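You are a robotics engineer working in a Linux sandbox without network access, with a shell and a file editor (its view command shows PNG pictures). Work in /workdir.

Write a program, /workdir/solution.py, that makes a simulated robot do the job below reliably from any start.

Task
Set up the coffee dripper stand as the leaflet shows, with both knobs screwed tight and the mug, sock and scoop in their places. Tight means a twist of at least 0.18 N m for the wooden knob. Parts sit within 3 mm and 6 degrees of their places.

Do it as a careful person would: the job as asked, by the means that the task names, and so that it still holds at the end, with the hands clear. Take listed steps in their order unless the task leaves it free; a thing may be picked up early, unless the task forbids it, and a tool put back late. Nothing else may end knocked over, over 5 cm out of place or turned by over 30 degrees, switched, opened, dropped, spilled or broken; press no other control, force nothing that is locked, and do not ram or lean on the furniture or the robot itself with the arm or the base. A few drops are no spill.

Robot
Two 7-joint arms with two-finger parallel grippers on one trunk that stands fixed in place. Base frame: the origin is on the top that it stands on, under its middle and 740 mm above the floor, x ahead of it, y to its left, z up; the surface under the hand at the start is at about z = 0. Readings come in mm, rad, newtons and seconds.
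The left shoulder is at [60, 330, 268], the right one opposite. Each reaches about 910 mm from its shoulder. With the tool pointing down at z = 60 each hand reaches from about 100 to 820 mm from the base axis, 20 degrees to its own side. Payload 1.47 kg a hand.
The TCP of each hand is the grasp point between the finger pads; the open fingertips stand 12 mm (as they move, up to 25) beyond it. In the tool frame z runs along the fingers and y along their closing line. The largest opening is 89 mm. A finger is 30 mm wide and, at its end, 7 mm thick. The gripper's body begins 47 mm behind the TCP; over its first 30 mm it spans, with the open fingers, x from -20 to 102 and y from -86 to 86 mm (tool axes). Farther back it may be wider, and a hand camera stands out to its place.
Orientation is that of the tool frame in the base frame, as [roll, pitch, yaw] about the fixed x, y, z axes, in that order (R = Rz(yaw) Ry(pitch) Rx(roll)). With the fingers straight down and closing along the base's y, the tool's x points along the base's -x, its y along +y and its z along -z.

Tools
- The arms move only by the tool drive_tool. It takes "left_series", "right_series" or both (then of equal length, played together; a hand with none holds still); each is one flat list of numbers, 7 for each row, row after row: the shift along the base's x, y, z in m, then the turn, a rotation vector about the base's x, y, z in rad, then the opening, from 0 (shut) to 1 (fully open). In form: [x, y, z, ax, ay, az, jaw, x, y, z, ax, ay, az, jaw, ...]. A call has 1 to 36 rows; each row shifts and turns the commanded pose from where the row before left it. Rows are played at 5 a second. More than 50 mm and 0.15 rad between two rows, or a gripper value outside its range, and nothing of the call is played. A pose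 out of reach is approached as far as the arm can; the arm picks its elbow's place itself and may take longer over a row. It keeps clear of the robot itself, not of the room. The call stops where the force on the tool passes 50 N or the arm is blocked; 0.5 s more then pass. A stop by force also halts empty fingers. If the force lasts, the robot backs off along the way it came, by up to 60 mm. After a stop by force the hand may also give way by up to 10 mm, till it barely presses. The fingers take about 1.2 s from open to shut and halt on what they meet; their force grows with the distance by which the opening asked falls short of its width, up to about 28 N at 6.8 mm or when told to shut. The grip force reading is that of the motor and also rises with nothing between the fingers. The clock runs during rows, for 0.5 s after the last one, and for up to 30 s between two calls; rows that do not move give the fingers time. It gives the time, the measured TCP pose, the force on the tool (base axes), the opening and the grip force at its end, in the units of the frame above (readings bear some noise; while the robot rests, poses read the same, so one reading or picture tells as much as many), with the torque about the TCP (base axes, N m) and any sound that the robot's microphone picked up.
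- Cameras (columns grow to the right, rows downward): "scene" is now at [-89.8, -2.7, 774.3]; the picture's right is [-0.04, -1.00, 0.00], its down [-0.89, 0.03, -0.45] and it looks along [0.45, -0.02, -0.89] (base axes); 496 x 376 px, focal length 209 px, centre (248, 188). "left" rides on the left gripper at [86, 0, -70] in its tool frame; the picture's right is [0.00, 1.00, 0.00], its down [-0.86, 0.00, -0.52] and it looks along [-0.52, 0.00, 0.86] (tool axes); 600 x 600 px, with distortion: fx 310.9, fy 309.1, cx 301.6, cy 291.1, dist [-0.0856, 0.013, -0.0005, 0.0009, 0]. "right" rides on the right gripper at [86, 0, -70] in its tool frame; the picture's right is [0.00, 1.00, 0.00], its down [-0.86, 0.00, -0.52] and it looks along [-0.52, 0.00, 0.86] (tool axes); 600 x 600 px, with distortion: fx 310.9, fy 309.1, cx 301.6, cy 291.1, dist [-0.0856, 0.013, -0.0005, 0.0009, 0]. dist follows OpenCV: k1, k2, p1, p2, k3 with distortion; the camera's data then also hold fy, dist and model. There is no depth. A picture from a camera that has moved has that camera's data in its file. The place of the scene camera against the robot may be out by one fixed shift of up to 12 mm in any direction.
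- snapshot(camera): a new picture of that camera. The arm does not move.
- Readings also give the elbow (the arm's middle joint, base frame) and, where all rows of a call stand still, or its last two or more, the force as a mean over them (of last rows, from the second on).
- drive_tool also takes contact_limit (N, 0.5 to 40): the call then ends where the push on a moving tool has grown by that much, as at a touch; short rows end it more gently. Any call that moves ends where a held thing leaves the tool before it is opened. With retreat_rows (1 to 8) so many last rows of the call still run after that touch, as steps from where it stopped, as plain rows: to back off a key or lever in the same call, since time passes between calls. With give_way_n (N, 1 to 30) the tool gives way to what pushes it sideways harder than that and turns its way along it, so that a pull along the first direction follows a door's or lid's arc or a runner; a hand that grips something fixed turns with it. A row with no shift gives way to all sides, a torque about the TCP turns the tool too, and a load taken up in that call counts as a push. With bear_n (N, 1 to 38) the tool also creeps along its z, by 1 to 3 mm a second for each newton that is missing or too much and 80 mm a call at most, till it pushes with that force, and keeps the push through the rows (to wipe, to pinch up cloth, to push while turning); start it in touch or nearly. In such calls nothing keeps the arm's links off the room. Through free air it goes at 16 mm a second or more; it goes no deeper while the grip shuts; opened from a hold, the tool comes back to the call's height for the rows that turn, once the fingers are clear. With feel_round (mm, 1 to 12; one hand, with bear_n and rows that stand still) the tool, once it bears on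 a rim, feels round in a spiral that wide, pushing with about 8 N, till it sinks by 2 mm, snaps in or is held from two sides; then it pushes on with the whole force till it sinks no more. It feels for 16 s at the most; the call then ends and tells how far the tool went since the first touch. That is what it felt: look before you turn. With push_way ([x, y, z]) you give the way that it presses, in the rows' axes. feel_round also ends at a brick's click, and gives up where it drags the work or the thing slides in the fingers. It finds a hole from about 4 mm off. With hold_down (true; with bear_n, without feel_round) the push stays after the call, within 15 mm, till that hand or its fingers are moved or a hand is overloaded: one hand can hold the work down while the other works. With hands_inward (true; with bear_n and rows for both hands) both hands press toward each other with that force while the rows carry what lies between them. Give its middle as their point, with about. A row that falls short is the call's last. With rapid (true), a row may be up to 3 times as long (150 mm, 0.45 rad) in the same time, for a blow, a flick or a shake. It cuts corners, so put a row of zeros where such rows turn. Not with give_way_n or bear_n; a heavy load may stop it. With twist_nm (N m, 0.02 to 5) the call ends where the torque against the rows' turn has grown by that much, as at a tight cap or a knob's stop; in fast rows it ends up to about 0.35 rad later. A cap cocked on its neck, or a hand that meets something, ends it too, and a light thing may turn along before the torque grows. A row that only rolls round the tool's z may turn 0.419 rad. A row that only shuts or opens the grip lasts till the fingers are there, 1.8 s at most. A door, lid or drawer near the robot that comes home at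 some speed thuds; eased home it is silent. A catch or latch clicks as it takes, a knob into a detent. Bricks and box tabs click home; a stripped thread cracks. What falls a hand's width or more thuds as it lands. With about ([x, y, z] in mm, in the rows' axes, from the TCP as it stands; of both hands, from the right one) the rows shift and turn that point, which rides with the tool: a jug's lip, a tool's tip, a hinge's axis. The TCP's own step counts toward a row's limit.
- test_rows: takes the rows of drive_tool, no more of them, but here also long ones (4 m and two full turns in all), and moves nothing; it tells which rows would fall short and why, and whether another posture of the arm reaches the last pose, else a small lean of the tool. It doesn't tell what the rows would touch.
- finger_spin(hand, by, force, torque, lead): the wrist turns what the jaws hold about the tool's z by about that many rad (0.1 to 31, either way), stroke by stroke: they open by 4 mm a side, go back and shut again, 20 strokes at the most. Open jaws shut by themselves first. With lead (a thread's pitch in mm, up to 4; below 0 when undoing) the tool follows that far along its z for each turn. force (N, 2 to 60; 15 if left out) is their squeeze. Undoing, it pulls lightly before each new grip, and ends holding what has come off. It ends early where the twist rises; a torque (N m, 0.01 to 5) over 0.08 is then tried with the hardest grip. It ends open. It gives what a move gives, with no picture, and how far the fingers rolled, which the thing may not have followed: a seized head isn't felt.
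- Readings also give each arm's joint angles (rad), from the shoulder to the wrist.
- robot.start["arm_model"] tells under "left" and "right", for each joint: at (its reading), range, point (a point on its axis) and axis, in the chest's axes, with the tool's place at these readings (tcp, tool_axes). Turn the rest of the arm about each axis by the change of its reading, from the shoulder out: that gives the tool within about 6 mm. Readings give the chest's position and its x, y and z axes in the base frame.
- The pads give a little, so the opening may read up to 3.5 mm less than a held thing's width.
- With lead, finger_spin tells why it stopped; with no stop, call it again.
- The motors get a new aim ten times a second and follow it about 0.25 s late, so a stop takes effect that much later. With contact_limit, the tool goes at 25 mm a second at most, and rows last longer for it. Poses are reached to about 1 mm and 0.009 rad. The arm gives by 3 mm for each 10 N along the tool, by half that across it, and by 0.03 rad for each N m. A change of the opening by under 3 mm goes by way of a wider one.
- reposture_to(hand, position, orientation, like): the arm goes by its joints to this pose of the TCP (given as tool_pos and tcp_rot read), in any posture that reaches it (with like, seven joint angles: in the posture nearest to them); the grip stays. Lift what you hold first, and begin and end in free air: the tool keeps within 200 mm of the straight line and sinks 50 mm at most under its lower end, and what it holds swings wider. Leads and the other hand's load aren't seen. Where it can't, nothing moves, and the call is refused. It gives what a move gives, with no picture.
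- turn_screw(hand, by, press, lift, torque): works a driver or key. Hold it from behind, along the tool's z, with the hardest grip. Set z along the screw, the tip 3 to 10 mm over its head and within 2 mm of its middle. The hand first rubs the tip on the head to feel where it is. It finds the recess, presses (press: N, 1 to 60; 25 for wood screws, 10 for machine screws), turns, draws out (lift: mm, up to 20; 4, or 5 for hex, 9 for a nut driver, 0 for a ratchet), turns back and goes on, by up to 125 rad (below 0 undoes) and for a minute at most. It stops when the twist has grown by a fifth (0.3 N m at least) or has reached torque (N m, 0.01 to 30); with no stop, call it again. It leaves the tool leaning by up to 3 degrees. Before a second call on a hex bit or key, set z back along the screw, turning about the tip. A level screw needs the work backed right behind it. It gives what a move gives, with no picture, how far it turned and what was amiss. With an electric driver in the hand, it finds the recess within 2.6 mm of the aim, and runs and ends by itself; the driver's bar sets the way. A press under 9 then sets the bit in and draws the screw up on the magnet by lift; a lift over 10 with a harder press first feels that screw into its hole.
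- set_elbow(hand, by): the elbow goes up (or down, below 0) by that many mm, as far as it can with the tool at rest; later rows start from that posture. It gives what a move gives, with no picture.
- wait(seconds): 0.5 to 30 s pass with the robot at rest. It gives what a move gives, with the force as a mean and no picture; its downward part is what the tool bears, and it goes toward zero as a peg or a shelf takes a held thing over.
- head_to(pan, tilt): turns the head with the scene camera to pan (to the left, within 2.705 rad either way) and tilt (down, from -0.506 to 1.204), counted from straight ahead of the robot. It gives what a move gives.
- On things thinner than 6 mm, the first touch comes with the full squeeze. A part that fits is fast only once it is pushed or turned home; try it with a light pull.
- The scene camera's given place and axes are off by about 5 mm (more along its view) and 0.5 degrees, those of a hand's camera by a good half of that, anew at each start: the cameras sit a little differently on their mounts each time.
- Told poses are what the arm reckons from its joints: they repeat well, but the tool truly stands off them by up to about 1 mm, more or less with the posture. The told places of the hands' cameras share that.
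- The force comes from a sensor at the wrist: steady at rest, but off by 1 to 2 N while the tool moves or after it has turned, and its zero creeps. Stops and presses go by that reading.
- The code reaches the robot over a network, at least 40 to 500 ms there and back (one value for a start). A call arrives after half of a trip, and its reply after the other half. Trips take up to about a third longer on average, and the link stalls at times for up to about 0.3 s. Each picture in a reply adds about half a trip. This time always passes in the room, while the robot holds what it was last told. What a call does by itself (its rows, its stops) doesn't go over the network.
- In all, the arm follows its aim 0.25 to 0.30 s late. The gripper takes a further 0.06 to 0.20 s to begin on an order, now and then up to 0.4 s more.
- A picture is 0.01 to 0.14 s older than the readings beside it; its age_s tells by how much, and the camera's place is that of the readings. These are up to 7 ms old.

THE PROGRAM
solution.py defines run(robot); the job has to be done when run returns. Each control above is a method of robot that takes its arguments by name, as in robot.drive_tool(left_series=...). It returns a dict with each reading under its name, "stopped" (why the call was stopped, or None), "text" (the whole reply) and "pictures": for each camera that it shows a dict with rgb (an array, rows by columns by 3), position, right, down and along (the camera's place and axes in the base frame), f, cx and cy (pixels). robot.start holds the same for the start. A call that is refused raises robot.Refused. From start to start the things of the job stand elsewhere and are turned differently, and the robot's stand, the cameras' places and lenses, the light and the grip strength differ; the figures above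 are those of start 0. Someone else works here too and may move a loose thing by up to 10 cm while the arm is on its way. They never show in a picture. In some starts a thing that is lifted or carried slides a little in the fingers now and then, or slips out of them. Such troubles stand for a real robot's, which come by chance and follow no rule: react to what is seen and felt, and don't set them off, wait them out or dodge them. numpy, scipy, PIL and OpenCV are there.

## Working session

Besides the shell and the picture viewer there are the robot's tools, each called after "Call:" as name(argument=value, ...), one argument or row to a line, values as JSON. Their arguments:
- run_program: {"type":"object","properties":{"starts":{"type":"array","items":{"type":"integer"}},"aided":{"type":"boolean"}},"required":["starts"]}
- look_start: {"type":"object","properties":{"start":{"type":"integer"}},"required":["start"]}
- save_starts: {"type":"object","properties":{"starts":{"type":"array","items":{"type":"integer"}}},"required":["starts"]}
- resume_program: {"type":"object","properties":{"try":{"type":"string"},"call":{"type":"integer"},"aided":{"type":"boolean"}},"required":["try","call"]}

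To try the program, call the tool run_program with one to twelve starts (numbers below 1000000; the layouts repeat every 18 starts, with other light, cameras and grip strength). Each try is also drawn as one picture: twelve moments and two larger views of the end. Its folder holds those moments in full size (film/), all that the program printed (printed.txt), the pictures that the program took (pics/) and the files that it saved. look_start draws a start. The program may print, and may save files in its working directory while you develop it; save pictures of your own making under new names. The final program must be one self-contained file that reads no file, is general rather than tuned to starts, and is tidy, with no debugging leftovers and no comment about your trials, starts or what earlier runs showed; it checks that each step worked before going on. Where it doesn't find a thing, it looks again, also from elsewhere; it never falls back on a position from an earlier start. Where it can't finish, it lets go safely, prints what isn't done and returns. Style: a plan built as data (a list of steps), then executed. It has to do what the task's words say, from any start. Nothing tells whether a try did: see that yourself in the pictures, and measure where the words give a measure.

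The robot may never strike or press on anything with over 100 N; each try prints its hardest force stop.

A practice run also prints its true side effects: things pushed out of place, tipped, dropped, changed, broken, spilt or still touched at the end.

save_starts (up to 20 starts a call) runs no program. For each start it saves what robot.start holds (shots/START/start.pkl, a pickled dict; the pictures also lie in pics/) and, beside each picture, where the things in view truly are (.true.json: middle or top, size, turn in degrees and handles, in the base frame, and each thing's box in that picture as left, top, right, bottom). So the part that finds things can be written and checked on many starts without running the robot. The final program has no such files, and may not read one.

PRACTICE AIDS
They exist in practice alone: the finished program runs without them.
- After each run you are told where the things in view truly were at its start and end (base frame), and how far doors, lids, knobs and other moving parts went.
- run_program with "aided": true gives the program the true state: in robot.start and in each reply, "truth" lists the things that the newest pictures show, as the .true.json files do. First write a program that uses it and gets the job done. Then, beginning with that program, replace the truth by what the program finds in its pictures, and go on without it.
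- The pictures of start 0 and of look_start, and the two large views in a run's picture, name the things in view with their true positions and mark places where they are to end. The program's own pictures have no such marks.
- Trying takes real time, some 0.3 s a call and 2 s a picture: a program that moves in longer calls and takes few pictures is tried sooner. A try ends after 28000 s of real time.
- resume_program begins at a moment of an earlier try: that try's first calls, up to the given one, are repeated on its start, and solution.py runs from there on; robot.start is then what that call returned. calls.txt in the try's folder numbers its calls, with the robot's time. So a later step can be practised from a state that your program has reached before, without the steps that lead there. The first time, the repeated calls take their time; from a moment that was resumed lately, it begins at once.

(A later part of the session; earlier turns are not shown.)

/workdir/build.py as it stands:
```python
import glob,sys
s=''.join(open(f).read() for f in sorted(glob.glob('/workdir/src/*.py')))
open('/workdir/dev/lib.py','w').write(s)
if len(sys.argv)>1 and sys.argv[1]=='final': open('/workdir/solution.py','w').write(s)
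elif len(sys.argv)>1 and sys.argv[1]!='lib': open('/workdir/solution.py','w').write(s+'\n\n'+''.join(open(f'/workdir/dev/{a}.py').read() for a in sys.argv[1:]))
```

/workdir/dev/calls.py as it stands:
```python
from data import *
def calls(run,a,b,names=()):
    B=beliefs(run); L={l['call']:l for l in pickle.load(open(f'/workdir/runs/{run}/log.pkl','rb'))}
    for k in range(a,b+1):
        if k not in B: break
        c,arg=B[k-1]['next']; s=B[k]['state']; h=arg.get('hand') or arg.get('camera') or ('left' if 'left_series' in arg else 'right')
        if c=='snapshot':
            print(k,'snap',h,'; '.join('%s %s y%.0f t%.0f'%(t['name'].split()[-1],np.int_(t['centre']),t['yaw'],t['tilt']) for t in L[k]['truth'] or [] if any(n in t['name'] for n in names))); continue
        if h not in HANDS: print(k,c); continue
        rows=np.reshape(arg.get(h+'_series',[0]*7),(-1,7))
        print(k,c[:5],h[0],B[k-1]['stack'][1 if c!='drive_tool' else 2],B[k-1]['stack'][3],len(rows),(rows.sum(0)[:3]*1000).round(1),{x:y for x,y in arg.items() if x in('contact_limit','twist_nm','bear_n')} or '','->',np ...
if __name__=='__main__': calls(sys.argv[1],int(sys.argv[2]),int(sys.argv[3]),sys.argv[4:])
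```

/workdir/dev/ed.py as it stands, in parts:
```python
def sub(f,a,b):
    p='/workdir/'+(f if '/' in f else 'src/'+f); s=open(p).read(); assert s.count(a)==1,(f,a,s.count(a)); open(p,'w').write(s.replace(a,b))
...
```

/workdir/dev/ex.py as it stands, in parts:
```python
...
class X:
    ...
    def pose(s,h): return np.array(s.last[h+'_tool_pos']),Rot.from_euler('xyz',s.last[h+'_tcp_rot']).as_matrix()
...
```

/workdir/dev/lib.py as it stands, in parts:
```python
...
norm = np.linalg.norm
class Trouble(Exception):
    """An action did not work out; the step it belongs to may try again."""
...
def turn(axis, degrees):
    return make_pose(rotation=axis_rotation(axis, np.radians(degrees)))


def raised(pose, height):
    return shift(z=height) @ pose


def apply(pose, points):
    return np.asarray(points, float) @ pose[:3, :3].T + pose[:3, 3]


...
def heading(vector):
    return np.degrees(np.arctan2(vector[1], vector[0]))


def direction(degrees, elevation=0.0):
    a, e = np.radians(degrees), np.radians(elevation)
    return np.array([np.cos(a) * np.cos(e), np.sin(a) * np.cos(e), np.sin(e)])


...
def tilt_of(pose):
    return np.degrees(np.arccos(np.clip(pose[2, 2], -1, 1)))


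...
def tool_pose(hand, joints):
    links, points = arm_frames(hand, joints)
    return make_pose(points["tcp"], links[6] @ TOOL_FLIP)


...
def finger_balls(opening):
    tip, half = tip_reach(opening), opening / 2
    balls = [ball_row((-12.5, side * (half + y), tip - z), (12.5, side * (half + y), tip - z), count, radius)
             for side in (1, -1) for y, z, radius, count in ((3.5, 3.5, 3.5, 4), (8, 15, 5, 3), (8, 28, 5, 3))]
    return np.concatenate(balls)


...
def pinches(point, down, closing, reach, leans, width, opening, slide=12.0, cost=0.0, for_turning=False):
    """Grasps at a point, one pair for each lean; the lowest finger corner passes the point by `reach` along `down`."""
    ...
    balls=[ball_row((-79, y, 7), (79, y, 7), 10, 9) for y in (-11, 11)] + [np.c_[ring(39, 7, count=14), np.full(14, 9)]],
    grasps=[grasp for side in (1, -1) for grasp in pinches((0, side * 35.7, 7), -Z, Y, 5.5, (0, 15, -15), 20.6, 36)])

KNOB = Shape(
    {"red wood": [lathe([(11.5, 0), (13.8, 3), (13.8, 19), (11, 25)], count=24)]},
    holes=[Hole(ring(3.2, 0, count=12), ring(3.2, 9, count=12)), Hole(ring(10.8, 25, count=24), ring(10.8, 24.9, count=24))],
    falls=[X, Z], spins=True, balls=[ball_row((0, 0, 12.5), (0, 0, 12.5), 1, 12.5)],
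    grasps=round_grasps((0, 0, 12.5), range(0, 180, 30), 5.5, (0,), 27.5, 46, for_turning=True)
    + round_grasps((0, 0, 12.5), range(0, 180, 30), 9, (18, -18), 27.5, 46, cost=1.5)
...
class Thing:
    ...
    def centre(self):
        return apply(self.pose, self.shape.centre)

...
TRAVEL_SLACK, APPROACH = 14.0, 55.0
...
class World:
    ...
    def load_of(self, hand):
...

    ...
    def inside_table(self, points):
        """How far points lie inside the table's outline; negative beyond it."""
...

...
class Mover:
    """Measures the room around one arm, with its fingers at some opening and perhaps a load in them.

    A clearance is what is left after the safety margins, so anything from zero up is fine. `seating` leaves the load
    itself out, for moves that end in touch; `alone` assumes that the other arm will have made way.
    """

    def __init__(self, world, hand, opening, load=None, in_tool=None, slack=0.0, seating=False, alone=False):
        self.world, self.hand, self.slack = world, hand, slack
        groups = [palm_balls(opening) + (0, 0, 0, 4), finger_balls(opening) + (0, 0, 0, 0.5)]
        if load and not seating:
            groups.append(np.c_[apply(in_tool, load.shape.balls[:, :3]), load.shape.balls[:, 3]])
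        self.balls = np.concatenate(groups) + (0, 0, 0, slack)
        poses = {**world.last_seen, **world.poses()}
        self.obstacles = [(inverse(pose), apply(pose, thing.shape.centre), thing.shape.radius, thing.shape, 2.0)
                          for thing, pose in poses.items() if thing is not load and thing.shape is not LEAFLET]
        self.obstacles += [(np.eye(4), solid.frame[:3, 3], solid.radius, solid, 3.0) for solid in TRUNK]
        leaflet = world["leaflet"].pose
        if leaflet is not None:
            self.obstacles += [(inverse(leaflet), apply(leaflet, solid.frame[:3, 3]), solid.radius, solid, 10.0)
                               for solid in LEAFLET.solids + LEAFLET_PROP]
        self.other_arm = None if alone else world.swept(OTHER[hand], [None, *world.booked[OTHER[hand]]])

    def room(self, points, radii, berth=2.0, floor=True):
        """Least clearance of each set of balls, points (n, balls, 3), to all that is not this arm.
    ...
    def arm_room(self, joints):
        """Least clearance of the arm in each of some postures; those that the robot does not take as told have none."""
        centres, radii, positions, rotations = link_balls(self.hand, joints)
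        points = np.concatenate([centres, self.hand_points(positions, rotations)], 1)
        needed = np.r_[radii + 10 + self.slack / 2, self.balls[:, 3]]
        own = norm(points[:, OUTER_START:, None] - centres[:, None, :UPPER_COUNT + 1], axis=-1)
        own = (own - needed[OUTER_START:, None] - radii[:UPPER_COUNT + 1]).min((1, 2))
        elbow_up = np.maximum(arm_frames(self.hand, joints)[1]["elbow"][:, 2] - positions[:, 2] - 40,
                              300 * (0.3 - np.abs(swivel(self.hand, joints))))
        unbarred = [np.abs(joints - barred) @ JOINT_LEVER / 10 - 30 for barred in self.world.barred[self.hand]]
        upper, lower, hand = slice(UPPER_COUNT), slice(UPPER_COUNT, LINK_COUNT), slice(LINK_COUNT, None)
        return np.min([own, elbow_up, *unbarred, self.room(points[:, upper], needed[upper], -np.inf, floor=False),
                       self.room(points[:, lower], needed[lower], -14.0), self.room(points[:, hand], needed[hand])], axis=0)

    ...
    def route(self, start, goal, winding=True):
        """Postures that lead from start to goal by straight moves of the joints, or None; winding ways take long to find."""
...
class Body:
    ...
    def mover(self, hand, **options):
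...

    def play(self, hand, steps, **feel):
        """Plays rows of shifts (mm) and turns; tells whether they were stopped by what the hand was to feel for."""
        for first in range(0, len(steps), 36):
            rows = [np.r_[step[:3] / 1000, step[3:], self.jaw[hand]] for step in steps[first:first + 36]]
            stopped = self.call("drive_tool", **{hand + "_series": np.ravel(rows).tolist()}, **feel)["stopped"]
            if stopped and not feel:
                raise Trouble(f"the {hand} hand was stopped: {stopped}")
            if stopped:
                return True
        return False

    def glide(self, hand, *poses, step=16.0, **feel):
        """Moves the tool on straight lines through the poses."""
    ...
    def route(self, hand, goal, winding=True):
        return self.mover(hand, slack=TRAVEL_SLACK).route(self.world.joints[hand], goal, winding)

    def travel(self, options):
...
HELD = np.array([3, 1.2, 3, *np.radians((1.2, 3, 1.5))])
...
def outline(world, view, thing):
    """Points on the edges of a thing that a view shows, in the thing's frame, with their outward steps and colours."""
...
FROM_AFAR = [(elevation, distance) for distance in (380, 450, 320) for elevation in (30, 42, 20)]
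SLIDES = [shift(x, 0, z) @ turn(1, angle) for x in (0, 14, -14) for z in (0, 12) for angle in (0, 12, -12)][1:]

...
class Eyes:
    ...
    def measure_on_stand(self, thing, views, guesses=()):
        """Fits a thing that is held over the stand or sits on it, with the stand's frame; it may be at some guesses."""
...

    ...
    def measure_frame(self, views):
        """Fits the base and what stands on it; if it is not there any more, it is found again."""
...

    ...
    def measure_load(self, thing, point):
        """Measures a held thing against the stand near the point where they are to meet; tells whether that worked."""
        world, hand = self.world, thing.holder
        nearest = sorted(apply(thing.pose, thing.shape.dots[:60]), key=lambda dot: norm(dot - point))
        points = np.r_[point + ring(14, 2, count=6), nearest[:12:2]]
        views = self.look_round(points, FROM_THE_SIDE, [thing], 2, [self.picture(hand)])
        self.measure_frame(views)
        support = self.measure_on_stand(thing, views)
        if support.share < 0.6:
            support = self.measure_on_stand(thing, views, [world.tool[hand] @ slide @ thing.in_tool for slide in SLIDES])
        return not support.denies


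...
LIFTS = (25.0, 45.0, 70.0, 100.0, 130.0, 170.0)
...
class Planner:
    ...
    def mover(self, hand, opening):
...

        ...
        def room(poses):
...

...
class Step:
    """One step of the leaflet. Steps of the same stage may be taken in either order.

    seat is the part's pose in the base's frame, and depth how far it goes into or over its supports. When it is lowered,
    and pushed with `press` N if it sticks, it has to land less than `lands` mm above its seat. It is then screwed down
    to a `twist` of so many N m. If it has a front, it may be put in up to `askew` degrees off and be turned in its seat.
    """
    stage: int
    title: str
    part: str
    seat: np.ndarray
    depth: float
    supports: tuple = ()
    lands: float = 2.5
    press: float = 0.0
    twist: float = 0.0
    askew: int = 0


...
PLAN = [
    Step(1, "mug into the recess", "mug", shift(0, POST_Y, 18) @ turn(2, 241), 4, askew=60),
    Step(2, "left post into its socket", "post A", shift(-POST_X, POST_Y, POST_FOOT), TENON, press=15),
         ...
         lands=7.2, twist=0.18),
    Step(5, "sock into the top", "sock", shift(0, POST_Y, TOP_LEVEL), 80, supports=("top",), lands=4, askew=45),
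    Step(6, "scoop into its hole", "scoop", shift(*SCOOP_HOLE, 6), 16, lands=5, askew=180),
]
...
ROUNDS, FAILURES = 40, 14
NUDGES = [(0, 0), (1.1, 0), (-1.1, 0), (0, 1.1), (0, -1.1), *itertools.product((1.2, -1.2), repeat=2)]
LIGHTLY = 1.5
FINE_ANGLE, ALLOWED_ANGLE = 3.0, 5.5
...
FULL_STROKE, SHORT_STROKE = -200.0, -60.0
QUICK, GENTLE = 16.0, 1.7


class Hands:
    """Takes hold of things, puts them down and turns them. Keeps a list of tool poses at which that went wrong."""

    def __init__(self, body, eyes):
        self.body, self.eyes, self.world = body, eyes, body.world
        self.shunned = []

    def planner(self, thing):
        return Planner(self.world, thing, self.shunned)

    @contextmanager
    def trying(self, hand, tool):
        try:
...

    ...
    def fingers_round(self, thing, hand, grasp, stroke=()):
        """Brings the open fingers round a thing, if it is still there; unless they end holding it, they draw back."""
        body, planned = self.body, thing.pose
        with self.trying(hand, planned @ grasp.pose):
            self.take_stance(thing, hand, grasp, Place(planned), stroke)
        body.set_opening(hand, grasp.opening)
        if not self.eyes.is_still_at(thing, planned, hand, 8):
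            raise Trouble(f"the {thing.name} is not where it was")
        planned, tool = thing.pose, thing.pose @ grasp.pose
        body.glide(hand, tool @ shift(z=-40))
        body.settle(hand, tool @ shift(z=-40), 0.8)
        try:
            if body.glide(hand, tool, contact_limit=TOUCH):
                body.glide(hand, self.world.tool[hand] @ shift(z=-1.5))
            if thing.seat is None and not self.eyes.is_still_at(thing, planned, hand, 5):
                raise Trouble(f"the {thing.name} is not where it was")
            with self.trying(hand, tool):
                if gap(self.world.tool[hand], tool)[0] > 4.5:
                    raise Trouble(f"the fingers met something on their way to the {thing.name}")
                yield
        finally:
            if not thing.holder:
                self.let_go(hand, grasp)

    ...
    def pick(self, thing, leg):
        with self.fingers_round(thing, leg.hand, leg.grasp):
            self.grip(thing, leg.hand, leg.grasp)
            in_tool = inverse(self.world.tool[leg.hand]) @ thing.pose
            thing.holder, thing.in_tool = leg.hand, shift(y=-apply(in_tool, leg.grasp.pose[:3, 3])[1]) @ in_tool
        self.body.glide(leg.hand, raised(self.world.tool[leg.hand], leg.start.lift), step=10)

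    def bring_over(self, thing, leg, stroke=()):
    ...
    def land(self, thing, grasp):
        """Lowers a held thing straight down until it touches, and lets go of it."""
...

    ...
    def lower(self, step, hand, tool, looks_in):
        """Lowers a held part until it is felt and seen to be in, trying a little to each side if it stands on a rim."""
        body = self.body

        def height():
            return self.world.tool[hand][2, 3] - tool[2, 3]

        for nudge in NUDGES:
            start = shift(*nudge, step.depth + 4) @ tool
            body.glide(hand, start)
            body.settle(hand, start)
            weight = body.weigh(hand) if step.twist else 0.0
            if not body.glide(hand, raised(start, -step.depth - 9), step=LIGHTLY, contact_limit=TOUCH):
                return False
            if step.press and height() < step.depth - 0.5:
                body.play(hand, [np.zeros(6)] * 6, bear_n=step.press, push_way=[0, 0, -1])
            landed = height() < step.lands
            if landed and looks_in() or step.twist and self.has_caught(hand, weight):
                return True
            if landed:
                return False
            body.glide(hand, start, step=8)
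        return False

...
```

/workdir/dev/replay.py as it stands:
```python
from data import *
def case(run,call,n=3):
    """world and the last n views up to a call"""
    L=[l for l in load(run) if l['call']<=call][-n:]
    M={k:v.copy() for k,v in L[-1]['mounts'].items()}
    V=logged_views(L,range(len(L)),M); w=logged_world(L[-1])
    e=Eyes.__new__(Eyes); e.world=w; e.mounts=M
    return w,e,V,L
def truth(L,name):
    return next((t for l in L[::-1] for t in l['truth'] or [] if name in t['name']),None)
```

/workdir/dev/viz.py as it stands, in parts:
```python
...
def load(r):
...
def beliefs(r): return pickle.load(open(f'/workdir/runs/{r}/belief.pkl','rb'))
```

```bash
cd /workdir/dev; export OMP_NUM_THREADS=1 OPENBLAS_NUM_THREADS=1; cat data.py | head -60; cat > t.py <<'E'
from replay import *
import lib
for call in (509,561,575,635):
  for label,pivot,guesses in (('as is',3,()),('pivot 8',8,()),('guess6',3,(6,-6,12,-12)),('both',6,(6,-6,12,-12))):
    B=beliefs('023_start139')
    L=[l for l in load('023_start139') if call-14<l['call']<=call][-3:]
    w,e,V,L=case('023_start139',call,3)
    s=w['scoop']; h=s.holder
    lib.HELD[4]=np.radians(pivot)
    e.measure_frame(V)
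    r=e.measure_on_stand(s,V,[w.tool[h]@turn(1,a)@s.in_tool for a in guesses])
    t=truth(L,'scoop')
    print(call,label,'%.2f/%d'%(r.share,r.count),s.centre.round(1),'%.0f/%.1f'%(heading(s.pose[:3,0]),tilt_of(s.pose)),'true',t['centre'],t['yaw'],t['tilt'])
E
python3 t.py
```

```text
import sys,glob,json; sys.path.insert(0,'/workdir/dev')
from viz import *
from lib import *
np.set_printoptions(precision=2,suppress=True,linewidth=170)
def truths(layout):
    T={}
    items=[t for c in ['scene','left','right'] for t in json.load(open(f'/workdir/shots/{layout}/pics/000_{c}.true.json'))['things']]
    for f in glob.glob('/workdir/runs/0[01][09]_start*/log.pkl'):
        if int(f.split('start')[1].split('/')[0])%18==layout and f.split('/')[3][:3] in('009','010'):
            for l in pickle.load(open(f,'rb')): items+=l['truth'] or []
    for t in items: T[(t['name'],round(t['centre'][0]/8),round(t['centre'][1]/8))]=t
    out=[]
    for t in T.values():
        if not any(o['name']==t['name'] and norm(np.subtract(o['centre'],t['centre']))<5 for o in out): out.append(t)
    return out
if __name__=='__main__':
    A={l:truths(l) for l in range(18)}
    pickle.dump(A,open('/workdir/dev/truth.pkl','wb'))
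    for l in A: print(l,len(A[l]),[(t['name'],t['centre'],t['yaw']) for t in A[l] if t['name'] in('leaflet','clay beaker','scoop block')])
TRUTH=pickle.load(open('/workdir/dev/truth.pkl','rb'))
class FakeRobot:
    def __init__(s,st): s.start=st
def world_at(state,w=None):
    w=w or World(); Body(FakeRobot(state),w); return w
def mounts(): return {c:np.zeros(6) for c in ('scene','left','right')}
def views_of(run,sel=None,M=None):
    M=M or mounts(); out=[]
    for i,l in enumerate(load(run)):
        if sel and not sel(i,l): continue
        out.append(View(l['cam'],l['pic'],world_at(l['state']),M[l['cam']]))
    return out
PANS=sorted([f.split('/')[3] for f in glob.glob('/workdir/runs/009_*/log.pkl')+glob.glob('/workdir/runs/010_*/log.pkl')])
def layout(r): return int(r.split('start')[1])%18
NAMES={'dripper base':BASE,'dripper post':POST,'dripper top':TOP,'enamel mug':MUG,'cotton coffee sock':SOCK,'coffee scoop':SCOOP,'wooden knob':KNOB,'scoop block':BLOCK,'leaflet':LEAFLET,'clay beaker':BEAKER}
def true_poses(t):
    """candidate poses for a truth entry"""
    s=NAMES[t['name']]; c=np.array(t['centre']); yaw=t['yaw']; tilt=t['tilt']
    if s is POST and tilt>45: Rs=[turn(2,yaw+90-heading(s.rests[0][:3,2]))@s.rests[0]]
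    elif s is SCOOP and tilt>45: Rs=[turn(2,yaw)@turn(0,tilt)]
    elif s is SOCK and tilt>45:
        Rs=[turn(2,yaw-heading(r[:3,0]))@r for r in s.rests[:2]]
    else: Rs=[turn(2,yaw)]
    cen=s.centre if s is not LEAFLET else np.array([0,0,133.])
    return [make_pose(c-R[:3,:3]@cen,R[:3,:3]) for R in Rs]
def true_world(truth,table=None):
    w=World(); w.table=table
    for t in truth:
        s=NAMES[t['name']]; th=next((x for x in w.things if x.shape is s and x.pose is None),None)
        if th: th.pose=true_poses(t)[0]
    return w
def overlay(w,v,things,size=400,zoom=None,at=None,reach=3):
    pts=[];
    for th in things:
        l,o,c=outline(w,v,th); pts.append(v.project(apply(v.pose_of(th),l)))
    allp=np.concatenate(pts)
    if not len(allp): return np.zeros((size,size,3),np.uint8)
    lo,hi=allp.min(0)-10,allp.max(0)+10; c=(lo+hi)/2 if at is None else v.project(np.array(at,float)); k=zoom or size/max(hi-lo)
    A=np.array([[k,0,size/2-k*c[0]],[0,k,size/2-k*c[1]]])
    g=np.clip(v.rgb*min(3,110/np.median(v.rgb)),0,255).astype(np.uint8)
    im=cv2.warpAffine(g,A,(size,size),flags=cv2.INTER_CUBIC)
509 as is 0.72/282 [368.2 -11.4 103.6] -165/2.3 true [374.0, -12.0, 104.0] -166.0 9
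509 pivot 8 0.71/282 [368.2 -11.4 103.6] -165/2.3 true [374.0, -12.0, 104.0] -166.0 9
509 guess6 0.90/301 [373.2 -11.4 103.7] -165/8.7 true [374.0, -12.0, 104.0] -166.0 9
509 both 0.90/299 [373.2 -11.4 103.7] -166/8.8 true [374.0, -12.0, 104.0] -166.0 9
561 as is 0.50/248 [365.  -14.6 104.1] 149/0.6 true [370.0, -26.0, 105.0] 149.0 14
561 pivot 8 0.49/251 [365.  -14.6 104.1] 149/0.6 true [370.0, -26.0, 105.0] 149.0 14
561 guess6 0.64/253 [364.7 -25.6 104. ] 151/11.1 true [370.0, -26.0, 105.0] 149.0 14
561 both 0.64/253 [364.7 -25.6 104. ] 151/11.1 true [370.0, -26.0, 105.0] 149.0 14
575 as is 0.76/298 [367.1 -10.8 107.7] 179/4.6 true [372.0, -11.0, 108.0] 176.0 9
575 pivot 8 0.76/298 [367.1 -10.8 107.7] 179/4.6 true [372.0, -11.0, 108.0] 176.0 9
575 guess6 0.93/307 [370.6 -10.8 108. ] 178/8.4 true [372.0, -11.0, 108.0] 176.0 9
575 both 0.93/307 [370.6 -10.8 108. ] 178/8.4 true [372.0, -11.0, 108.0] 176.0 9
635 as is 0.91/261 [366.5 -17.6 104.2] 149/6.2 true [366.0, -18.0, 104.0] 147.0 6
635 pivot 8 0.90/262 [366.5 -17.5 104.3] 149/6.2 true [366.0, -18.0, 104.0] 147.0 6
635 guess6 0.93/258 [366.7 -17.7 104.2] 149/6.3 true [366.0, -18.0, 104.0] 147.0 6
635 both 0.88/256 [366.6 -17.7 104.3] 148/6.4 true [366.0, -18.0, 104.0] 147.0 6
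```

```bash
cd /workdir; grep -n -E "sock" runs/023_start141/trace.txt | cut -c1-170 | head -24; cd dev; python3 calls.py 023_start141 499 522 sock beaker
```

```text
8:  23   42    loose sock 6 0.96/269 belief [ 557.7 -153.2   16.8] 104/72 true [559.0, -156.0, 15.0] 103/72
36:  90  188 == left post into its socket
49: 127  246 == right post into its socket
67: 207  361 == right post into its socket
169: 498  982 == sock into the top
170: 500  987    loose sock 1 0.97/195 belief [ 559.8 -156.8   17.9] 107/73 true [559.0, -156.0, 15.0] 103/72
171: 500  987   leg sock ('right', True, np.float64(5.2)) cpu 1
172: 503  992    still sock True [4.5 0.6] belief [ 556.6 -155.3   15. ] 106/73 true [559.0, -156.0, 15.0] 103/72
173: 507  997    still sock True [0.7 0.1] belief [ 556.9 -155.5   15.5] 106/73 true [559.0, -156.0, 15.0] 103/72
174: 508  999   TROUBLE the fingers met something on their way to the sock
175: 508  999 == sock into the top
176: 510 1002    loose sock 1 0.97/185 belief [ 556.7 -155.1   17.9] 106/73 true [559.0, -156.0, 15.0] 103/72
177: 510 1002   leg sock ('left', True, np.float64(5.5)) cpu 1
178: 515 1012    still sock True [3.4 0.1] belief [ 558.5 -156.3   15.2] 106/73 true [559.0, -156.0, 15.0] 103/72
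179: 519 1018    still sock False [7.5 1.1] belief [ 551.  -155.7   12. ] 105/73 true [559.0, -156.0, 15.0] 103/72
180: 520 1020   TROUBLE the sock is not where it was
181: 520 1020 == sock into the top
182: 522 1022    loose sock 1 0.96/197 belief [ 559.7 -156.9   17.5] 107/73 true [559.0, -156.0, 15.0] 103/72
183: 522 1022   leg sock ('right', True, np.float64(8.3)) cpu 1
184: 526 1031    still sock True [4.8 0.1] belief [ 555.9 -155.9   14.9] 107/73 true [559.0, -156.0, 15.0] 103/72
185: 532 1038    still sock True [1.6 0.2] belief [ 554.8 -155.5   15.9] 107/73 true [559.0, -156.0, 15.0] 103/72
187: 542 1056    on stand sock 3 0.74/456 [  3.4 100.4   3.1  11.2] belief [164.5 111.1 290.4] 106/3 true [165.0, 112.0, 290.0] 106/3
189: 548 1074    on stand sock 2 0.85/157 [ 1.4  0.1  0.7 13.9] belief [161.5 111.1 189. ] 109/1 true [162.0, 112.0, 189.0] 110/1
191: 555 1087    on stand sock 2 0.91/404 [ 0.3 -0.6  1.9 15.2] belief [161.8 114.3 189.3] 110/2 true [162.0, 113.0, 189.0] 110/0
499 repos r <genexpr> travel 1 [0 0 0]  -> [ 557.5 -210.5  175.4] o 46.4 F [-0.2  0.6 -0.6] 
500 snap right sock [ 559 -156   15] y103 t72; beaker [ 389 -219   46] y135 t0
501 drive r take_stance fingers_round 2 [0. 0. 0.]  -> [ 557.2 -211.7  175.5] o 34.4 F [-0.4  0.5 -0.6] 
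502 repos r <genexpr> travel 1 [0 0 0]  -> [ 636.9 -113.3   81.7] o 34.4 F [ 0.1  1.6 -0.3] 
503 snap right sock [ 559 -156   15] y103 t72; beaker [ 389 -219   46] y135 t0
504 drive r new fingers_round 2 [ -5.6  -5.8 -16.7]  -> [ 631.4 -118.9   64.6] o 34.4 F [-0.1  1.1 -0.7] 
505 drive r new fingers_round 3 [ -9.2 -17.8 -34.3] {'contact_limit': 4.0} -> [ 623.2 -135.2   33.3] o 34.0 F [-0.3  0.4  0.7] STOP
506 drive r new fingers_round 1 [0.3 0.7 1.3]  -> [ 623.5 -135.2   35.6] o 34.4 F [-0.4  0.   0.2] 
507 snap right sock [ 559 -156   15] y103 t72; beaker [ 389 -219   46] y135 t0
508 drive r new let_go 6 [12.6 24.1 47.8]  -> [ 635.  -111.1   82. ] o 34.4 F [ 0.3  0.1 -0.3] 
509 repos r <genexpr> travel 1 [0 0 0]  -> [ 582.4 -123.7  186.5] o 34.4 F [-0.3 -0.5  0.1] 
510 snap right sock [ 559 -156   15] y103 t72; beaker [ 389 -219   46] y135 t0
511 drive l take_stance fingers_round 2 [0. 0. 0.]  -> [127.2 169.5 308.3] o 34.0 F [0.5 0.  0.3] 
512 repos r <genexpr> travel 1 [0 0 0]  -> [ 398.1 -453.8  514.7] o 34.4 F [-0.4 -0.5 -0.2] 
513 repos l <genexpr> travel 1 [0 0 0]  -> [346.9 -59.7 356.6] o 34.4 F [0.1 0.2 0.6] 
514 repos l <genexpr> travel 1 [0 0 0]  -> [ 633.1 -111.9   81.2] o 34.4 F [0.5 0.2 0.8] 
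515 snap left sock [ 559 -156   15] y103 t72; beaker [ 389 -219   46] y135 t0
516 drive l new fingers_round 2 [ -0.8  -7.3 -15.4]  -> [ 632.9 -119.1   65.9] o 34.4 F [0.3 0.1 0.8] 
517 drive l new fingers_round 3 [ -9.2 -17.8 -34.9] {'contact_limit': 4.0} -> [ 623.9 -135.7   33.3] o 34.0 F [ 0.5 -0.1  0.6] STOP
518 drive l new fingers_round 1 [0.3 0.7 1.3]  -> [ 624.1 -134.8   34.1] o 34.4 F [0.2 0.3 0. ] 
519 snap left sock [ 559 -156   15] y103 t72; beaker [ 389 -219   46] y135 t0
520 drive l new let_go 6 [11.7 24.4 47.9]  -> [ 635.3 -110.    81.2] o 34.0 F [ 0.   0.1 -0.7] 
521 repos l <genexpr> travel 1 [0 0 0]  -> [ 519.  -127.8  187.2] o 34.0 F [ 0.4 -0.1 -0.5] 
522 snap left sock [ 559 -156   15] y103 t72; beaker [ 389 -219   46] y135 t0
```

```bash
cd /workdir; cat > /tmp/e1.py <<'E'
import sys; sys.path.insert(0,'/workdir/dev')
from ed import *
W='/workdir/src/80_work.py'
sub(W,'''        self.body.glide(leg.hand, raised(self.world.tool[leg.hand], leg.start.lift), step=10)
''','''        gripping, width = self.world.tool[leg.hand], self.world.opening[leg.hand]
        with self.trying(leg.hand, gripping):
            self.body.glide(leg.hand, raised(gripping, LIFTS[0]), step=10)
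            if abs(self.world.opening[leg.hand] - width) > 2.5:
                self.land(thing, leg.grasp)
                raise Trouble(f"the {thing.name} turned over in the fingers")
        self.body.glide(leg.hand, raised(gripping, leg.start.lift), step=10)
''')
sub(W,'''        planned, tool = thing.pose, thing.pose @ grasp.pose
''','''        planned, tool = thing.pose, clear_of_table(thing.pose @ grasp.pose, grasp.opening)
''')
sub(W,'''NUDGES = [(0, 0), (1.1, 0), (-1.1, 0), (0, 1.1), (0, -1.1), *itertools.product((1.2, -1.2), repeat=2)]
''','')
sub(W,'''QUICK, GENTLE = 16.0, 1.7

''','''QUICK, GENTLE = 16.0, 1.7


def nudges(spacing):
    """Small sideways offsets on a honeycomb, from its middle outward."""
    points = [spacing * (a * direction(0) + b * direction(60))[:2] for a in range(-2, 3) for b in range(-2, 3)]
    return sorted((point for point in points if norm(point) < 2.6), key=norm)


def clear_of_table(tool, opening):
    """A pose of the tool, raised as far as it takes to keep the fingers off the table."""
    balls = finger_balls(opening)
    return raised(tool, max((balls[:, 3] - apply(tool, balls[:, :3])[:, 2]).max(), 0))

''')
sub(W,"for nudge in NUDGES:","for nudge in nudges(step.play):")
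sub(W,'''    seat is the part's pose in the base's frame, and depth how far it goes into or over its supports. When it is lowered,
    and pushed with `press` N if it sticks, it has to land less than `lands` mm above its seat. It is then screwed down
    to a `twist` of so many N m. If it has a front, it may be put in up to `askew` degrees off and be turned in its seat.
''','''    seat is the part's pose in the base's frame, depth how far it goes into or over its supports, and play how wide a
    mark that is to hit. When it is lowered, and pushed with `press` N if it sticks, it has to land less than `lands` mm
    above its seat. It is then screwed down to a `twist` of so many N m. If it has a front, it may be put in up to
    `askew` degrees off and be turned in its seat.
''')
sub(W,'''    supports: tuple = ()
''','''    supports: tuple = ()
    play: float = 1.2
''')
sub(W,'4, askew=60)','4, play=2.4, askew=60)')
sub(W,'''80, supports=("top",), lands=4, askew=45),''','''80, supports=("top",), play=2.4, lands=4, askew=45),''')
sub(W,'16, lands=5, askew=180','16, play=2.4, lands=5, askew=180')
sub('/workdir/src/30_parts.py','''    grasps=[grasp for side in (1, -1) for grasp in pinches((0, side * 35.7, 7), -Z, Y, 5.5, (0, 15, -15), 20.6, 36)])''',
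'''    grasps=[grasp for side in (1, -1) for lean in (0, 15, -15)
            for grasp in pinches((0, side * 35.7, 7), -Z, Y, 5.5, (lean,), 20.6, 36, cost=abs(lean) / 10)])''')
B='/workdir/src/50_body.py'
sub(B,'''        return self.mover(hand, slack=TRAVEL_SLACK).route(self.world.joints[hand], goal, winding)
''','''        """A path to a posture, or None. If it can be done, a load is kept over the table, in case it should fall."""
        world, start = self.world, self.world.joints[hand]
        if world.load_of(hand):
            ends = world.inside_table(np.array([world.tool[hand], tool_pose(hand, goal)])[:, :3, 3])
            path = self.mover(hand, slack=TRAVEL_SLACK, fence=min(ends.min() - 5, 70)).route(start, goal, winding)
            if path or not winding:
                return path
        return self.mover(hand, slack=TRAVEL_SLACK).route(start, goal, winding)
''')
sub(B,'''        if stopped:
            now = self.world.joints[hand]
''','''        if "left the tool" in str(stopped):
            return False
        if stopped:
            now = self.world.joints[hand]
''')
M='/workdir/src/40_world.py'
sub(M,'''    itself out, for moves that end in touch; `alone` assumes that the other arm will have made way.
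''','''    itself out, for moves that end in touch; `alone` assumes that the other arm will have made way; `fence` keeps the
    tool that far inside the table's outline.
''')
sub(M,'''seating=False, alone=False):
        self.world, self.hand, self.slack = world, hand, slack''','''seating=False, alone=False, fence=-np.inf):
        self.world, self.hand, self.slack, self.fence = world, hand, slack, fence''')
sub(M,'''        return np.min([own, elbow_up, *unbarred, self.room(points[:, upper], needed[upper], -np.inf, floor=False),
''','''        return np.min([own, elbow_up, *unbarred, self.world.inside_table(positions) - self.fence,
                       self.room(points[:, upper], needed[upper], -np.inf, floor=False),
''')
E_='/workdir/src/66_eyes.py'
sub(E_,'''SLIDES = [shift''','''PIVOTS = [turn(1, angle) for angle in (6, -6, 12, -12)]
SLIDES = [shift''')
sub(E_,'''        if support.share < 0.6:
            support = self.measure_on_stand(thing, views, [world.tool[hand] @ slide @ thing.in_tool for slide in SLIDES])
''','''        for good_enough, slides in ((0.6, SLIDES), (0.85 * (thing.shape is not KNOB), PIVOTS)):
            if support.share < good_enough:
                support = self.measure_on_stand(thing, views, [world.tool[hand] @ slide @ thing.in_tool for slide in slides])
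''')
E
python3 /tmp/e1.py; python3 build.py lib; cd dev; export OMP_NUM_THREADS=1 OPENBLAS_NUM_THREADS=1; python3 -c "
from lib import *
print(len(nudges(1.2)),len(nudges(2.4)),np.round(nudges(1.2),1).tolist())"; (timeout 500 python3 mock.py 11 3 > /tmp/m1.txt 2>&1 &) ; timeout 500 python3 mock.py 13 14 2>&1 | tail -12; sleep 20; tail -12 /tmp/m1.txt
```

```text
13  base:7/2s mug:l/11h/4s post A:l/8h/6s post B:l/11h/4s top:l/11h/2s knob A:ls/10h/12s knob B:ls/13h/6s sock:l/14h/7s scoop:r(0 120)(0 27)/27h/25s | sim 637 cpu 76
looking at the knob A: there is no free way for the arm
14 ['block'] base:(35 25)7/7s mug:r/11h/7s post A:l/11h/10s post B:l/10h/4s top:l/10h/6s knob A:rs/19h/32s knob B:rs/18h/82s sock:l/11h/7s scoop:ll(0 120)(0 11)/34h/46s1['the left arm cannot get there with the scoop'] | sim 684 cpu 207
11  base:4/1s mug:l/19h/8s post B:l/12h/7s post A:l/10h/3s top:l/16h/3s knob A:ls/13h/9s knob B:ls/12h/6s sock:r/20h/12s scoop:l(0 75)(0 54)(0 16)/30h/26s | sim 700 cpu 80
3  base:5/2s mug:l/9h/8s post B:l/10h/10s post A:l/11h/20s top:l/13h/4s knob A:ls/8h/12s knob B:ls/12h/7s sock:rl/25h/12s scoop:r(0 150)(0 107)(0 70)(0 27)/44h/27s | sim 723 cpu 107Traceback (most recent call last):
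  File "/tmp/e1.py", line 4, in <module>
    sub(W,'''        self.body.glide(leg.hand, raised(self.world.tool[leg.hand], leg.start.lift), step=10)
    ~~~^^^^^^^^^^^^^^^^^^^^^^^^^^^^^^^^^^^^^^^^^^^^^^^^^^^^^^^^^^^^^^^^^^^^^^^^^^^^^^^^^^^^^^^^^^^^^^^^^^^
    ''','''        gripping, width = self.world.tool[leg.hand], self.world.opening[leg.hand]
    ^^^^^^^^^^^^^^^^^^^^^^^^^^^^^^^^^^^^^^^^^^^^^^^^^^^^^^^^^^^^^^^^^^^^^^^^^^^^^^^^^^^^^^^^
    ...<5 lines>...
            self.body.glide(leg.hand, raised(gripping, leg.start.lift), step=10)
            ^^^^^^^^^^^^^^^^^^^^^^^^^^^^^^^^^^^^^^^^^^^^^^^^^^^^^^^^^^^^^^^^^^^^
    ''')
    ^^^^
  File "/workdir/dev/ed.py", line 2, in sub
    p='/workdir/'+(f if '/' in f else 'src/'+f); s=open(p).read(); assert s.count(a)==1,(f,a,s.count(a)); open(p,'w').write(s.replace(a,b))
                                                   ~~~~^^^
FileNotFoundError: [Errno 2] No such file or directory: '/workdir//workdir/src/80_work.py'
Traceback (most recent call last):
  File "<string>", line 3, in <module>
    print(len(nudges(1.2)),len(nudges(2.4)),np.round(nudges(1.2),1).tolist())
              ^^^^^^
NameError: name 'nudges' is not defined
```

```bash
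cd /workdir; sed -i "s#'/workdir/src/#'src/#g" /tmp/e1.py; python3 /tmp/e1.py; python3 build.py lib; cd dev; export OMP_NUM_THREADS=1 OPENBLAS_NUM_THREADS=1; python3 -c "
from lib import *
print(len(nudges(1.2)),len(nudges(2.4)),np.round(nudges(1.2),1).tolist())"; (timeout 500 python3 mock.py 11 3 5 > /tmp/m1.txt 2>&1 &) ; timeout 500 python3 mock.py 13 14 2>&1 | tail -12; sleep 20; tail -12 /tmp/m1.txt
```

```text
19 7 [[0.0, 0.0], [-0.6, 1.0], [0.6, -1.0], [-1.2, 0.0], [-0.6, -1.0], [0.6, 1.0], [1.2, 0.0], [-1.8, 1.0], [-1.8, -1.0], [0.0, 2.1], [-0.0, -2.1], [1.8, 1.0], [1.8, -1.0], [-1.2, 2.1], [1.2, -2.1], [-2.4, 0.0], [-1.2, -2.1], [1.2, 2.1], [2.4, 0.0]]
13  base:7/3s mug:l/11h/6s post A:l/8h/9s post B:l/11h/3s top:l/11h/2s knob A:ls/10h/8s knob B:ls/14h/4s sock:l/14h/5s scoop:r(0 120)(0 27)/27h/17s | sim 646 cpu 66
looking at the knob A: there is no free way for the arm
14 ['block'] base:(35 25)7/8s mug:r/10h/7s post A:l/11h/10s post B:l/12h/6s top:l/10h/9s knob A:rs/19h/28s knob B:rs/18h/66s sock:l/11h/4s scoop:ll(0 120)(0 11)/34h/28s1['the left arm cannot get there with the scoop'] | sim 692 cpu 171
11  base:4/1s mug:l/19h/12s post B:l/12h/9s post A:l/10h/3s top:l/16h/3s knob A:ls/12h/9s knob B:ls/12h/5s sock:r/20h/12s scoop:l(0 75)(0 54)(0 16)/30h/25s | sim 706 cpu 88
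3  base:5/2s mug:l/10h/7s post B:l/10h/10s post A:l/11h/20s top:l/13h/3s knob A:ls/8h/11s knob B:ls/12h/5s sock:rl/25h/10s scoop:r(0 150)(0 107)(0 70)(0 27)/44h/22s | sim 733 cpu 94
```

```bash
cd /workdir; head -14 runs/023_start140/trace.txt | cut -c1-150; cat /tmp/m1.txt | tail -1; python3 build.py logged r_full
```

```text
  17   27    leaflet 8 (array([-328.,  191.,  132.]), np.float64(144.0)) [([-342.0, 181.0, 133.0], 148.0)]
  23   43    loose base 6 0.81/441 belief [185.9 208.2  11. ] 119/0 true [186.0, 206.0, 11.0] 119/0
  23   43    loose top 6 0.82/407 belief [-113.2  348.7    7. ] -32/0 true [-112.0, 349.0, 7.0] -32/0
  23   43    loose post A 6 0.86/467 belief [293.1  65.1  10. ] 59/90 true [292.0, 62.0, 10.0] 132/90
  23   43    loose post B 6 0.82/411 belief [289.2 -29.8  10. ] 107/90 true [287.0, -32.0, 10.0] 141/90
  23   43    loose mug 6 0.72/147 belief [531.3 -55.5  33. ] 156/0 true [527.0, -57.0, 33.0] 155/0
  23   43    loose beaker 6 0.52/130 
  23   43    loose sock 6 1.00/68 belief [ 245.6 -204.1   55. ] 124/2 true [246.0, -205.0, 60.0] 124/0
  23   43    loose block 6 0.69/70 
  23   43    loose scoop 6 0.97/105 belief [  2.1 525.6   6.2] -99/87 true [3.0, 526.0, 9.0] -100/86
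  23   43    loose knob A 6 0.54/104 belief [-75.5 208.9  12.5] 0/0 true [-74.0, 208.0, 13.0] -40/0
  23   43    loose knob B 6 0.62/104 belief [ -6.6 210.   12.5] -0/0 true [-5.0, 209.0, 13.0] 52/0
  38   95    loose base 6 0.81/1894 belief [185.3 208.3  10.9] 119/0 true [186.0, 206.0, 11.0] 119/0
  38   95    adjust base [35. 25.]
5  base:(35 75)(0 25)6/17s mug:r/11h/5s post A:r/8h/6s post B:l/11h/2s top:r/9h/12s knob A:ls/9h/8s knob B:ls/16h/4s sock:l/21h/7s scoop:l(0 150)(0 32)/22h/14s | sim 683 cpu 80
```

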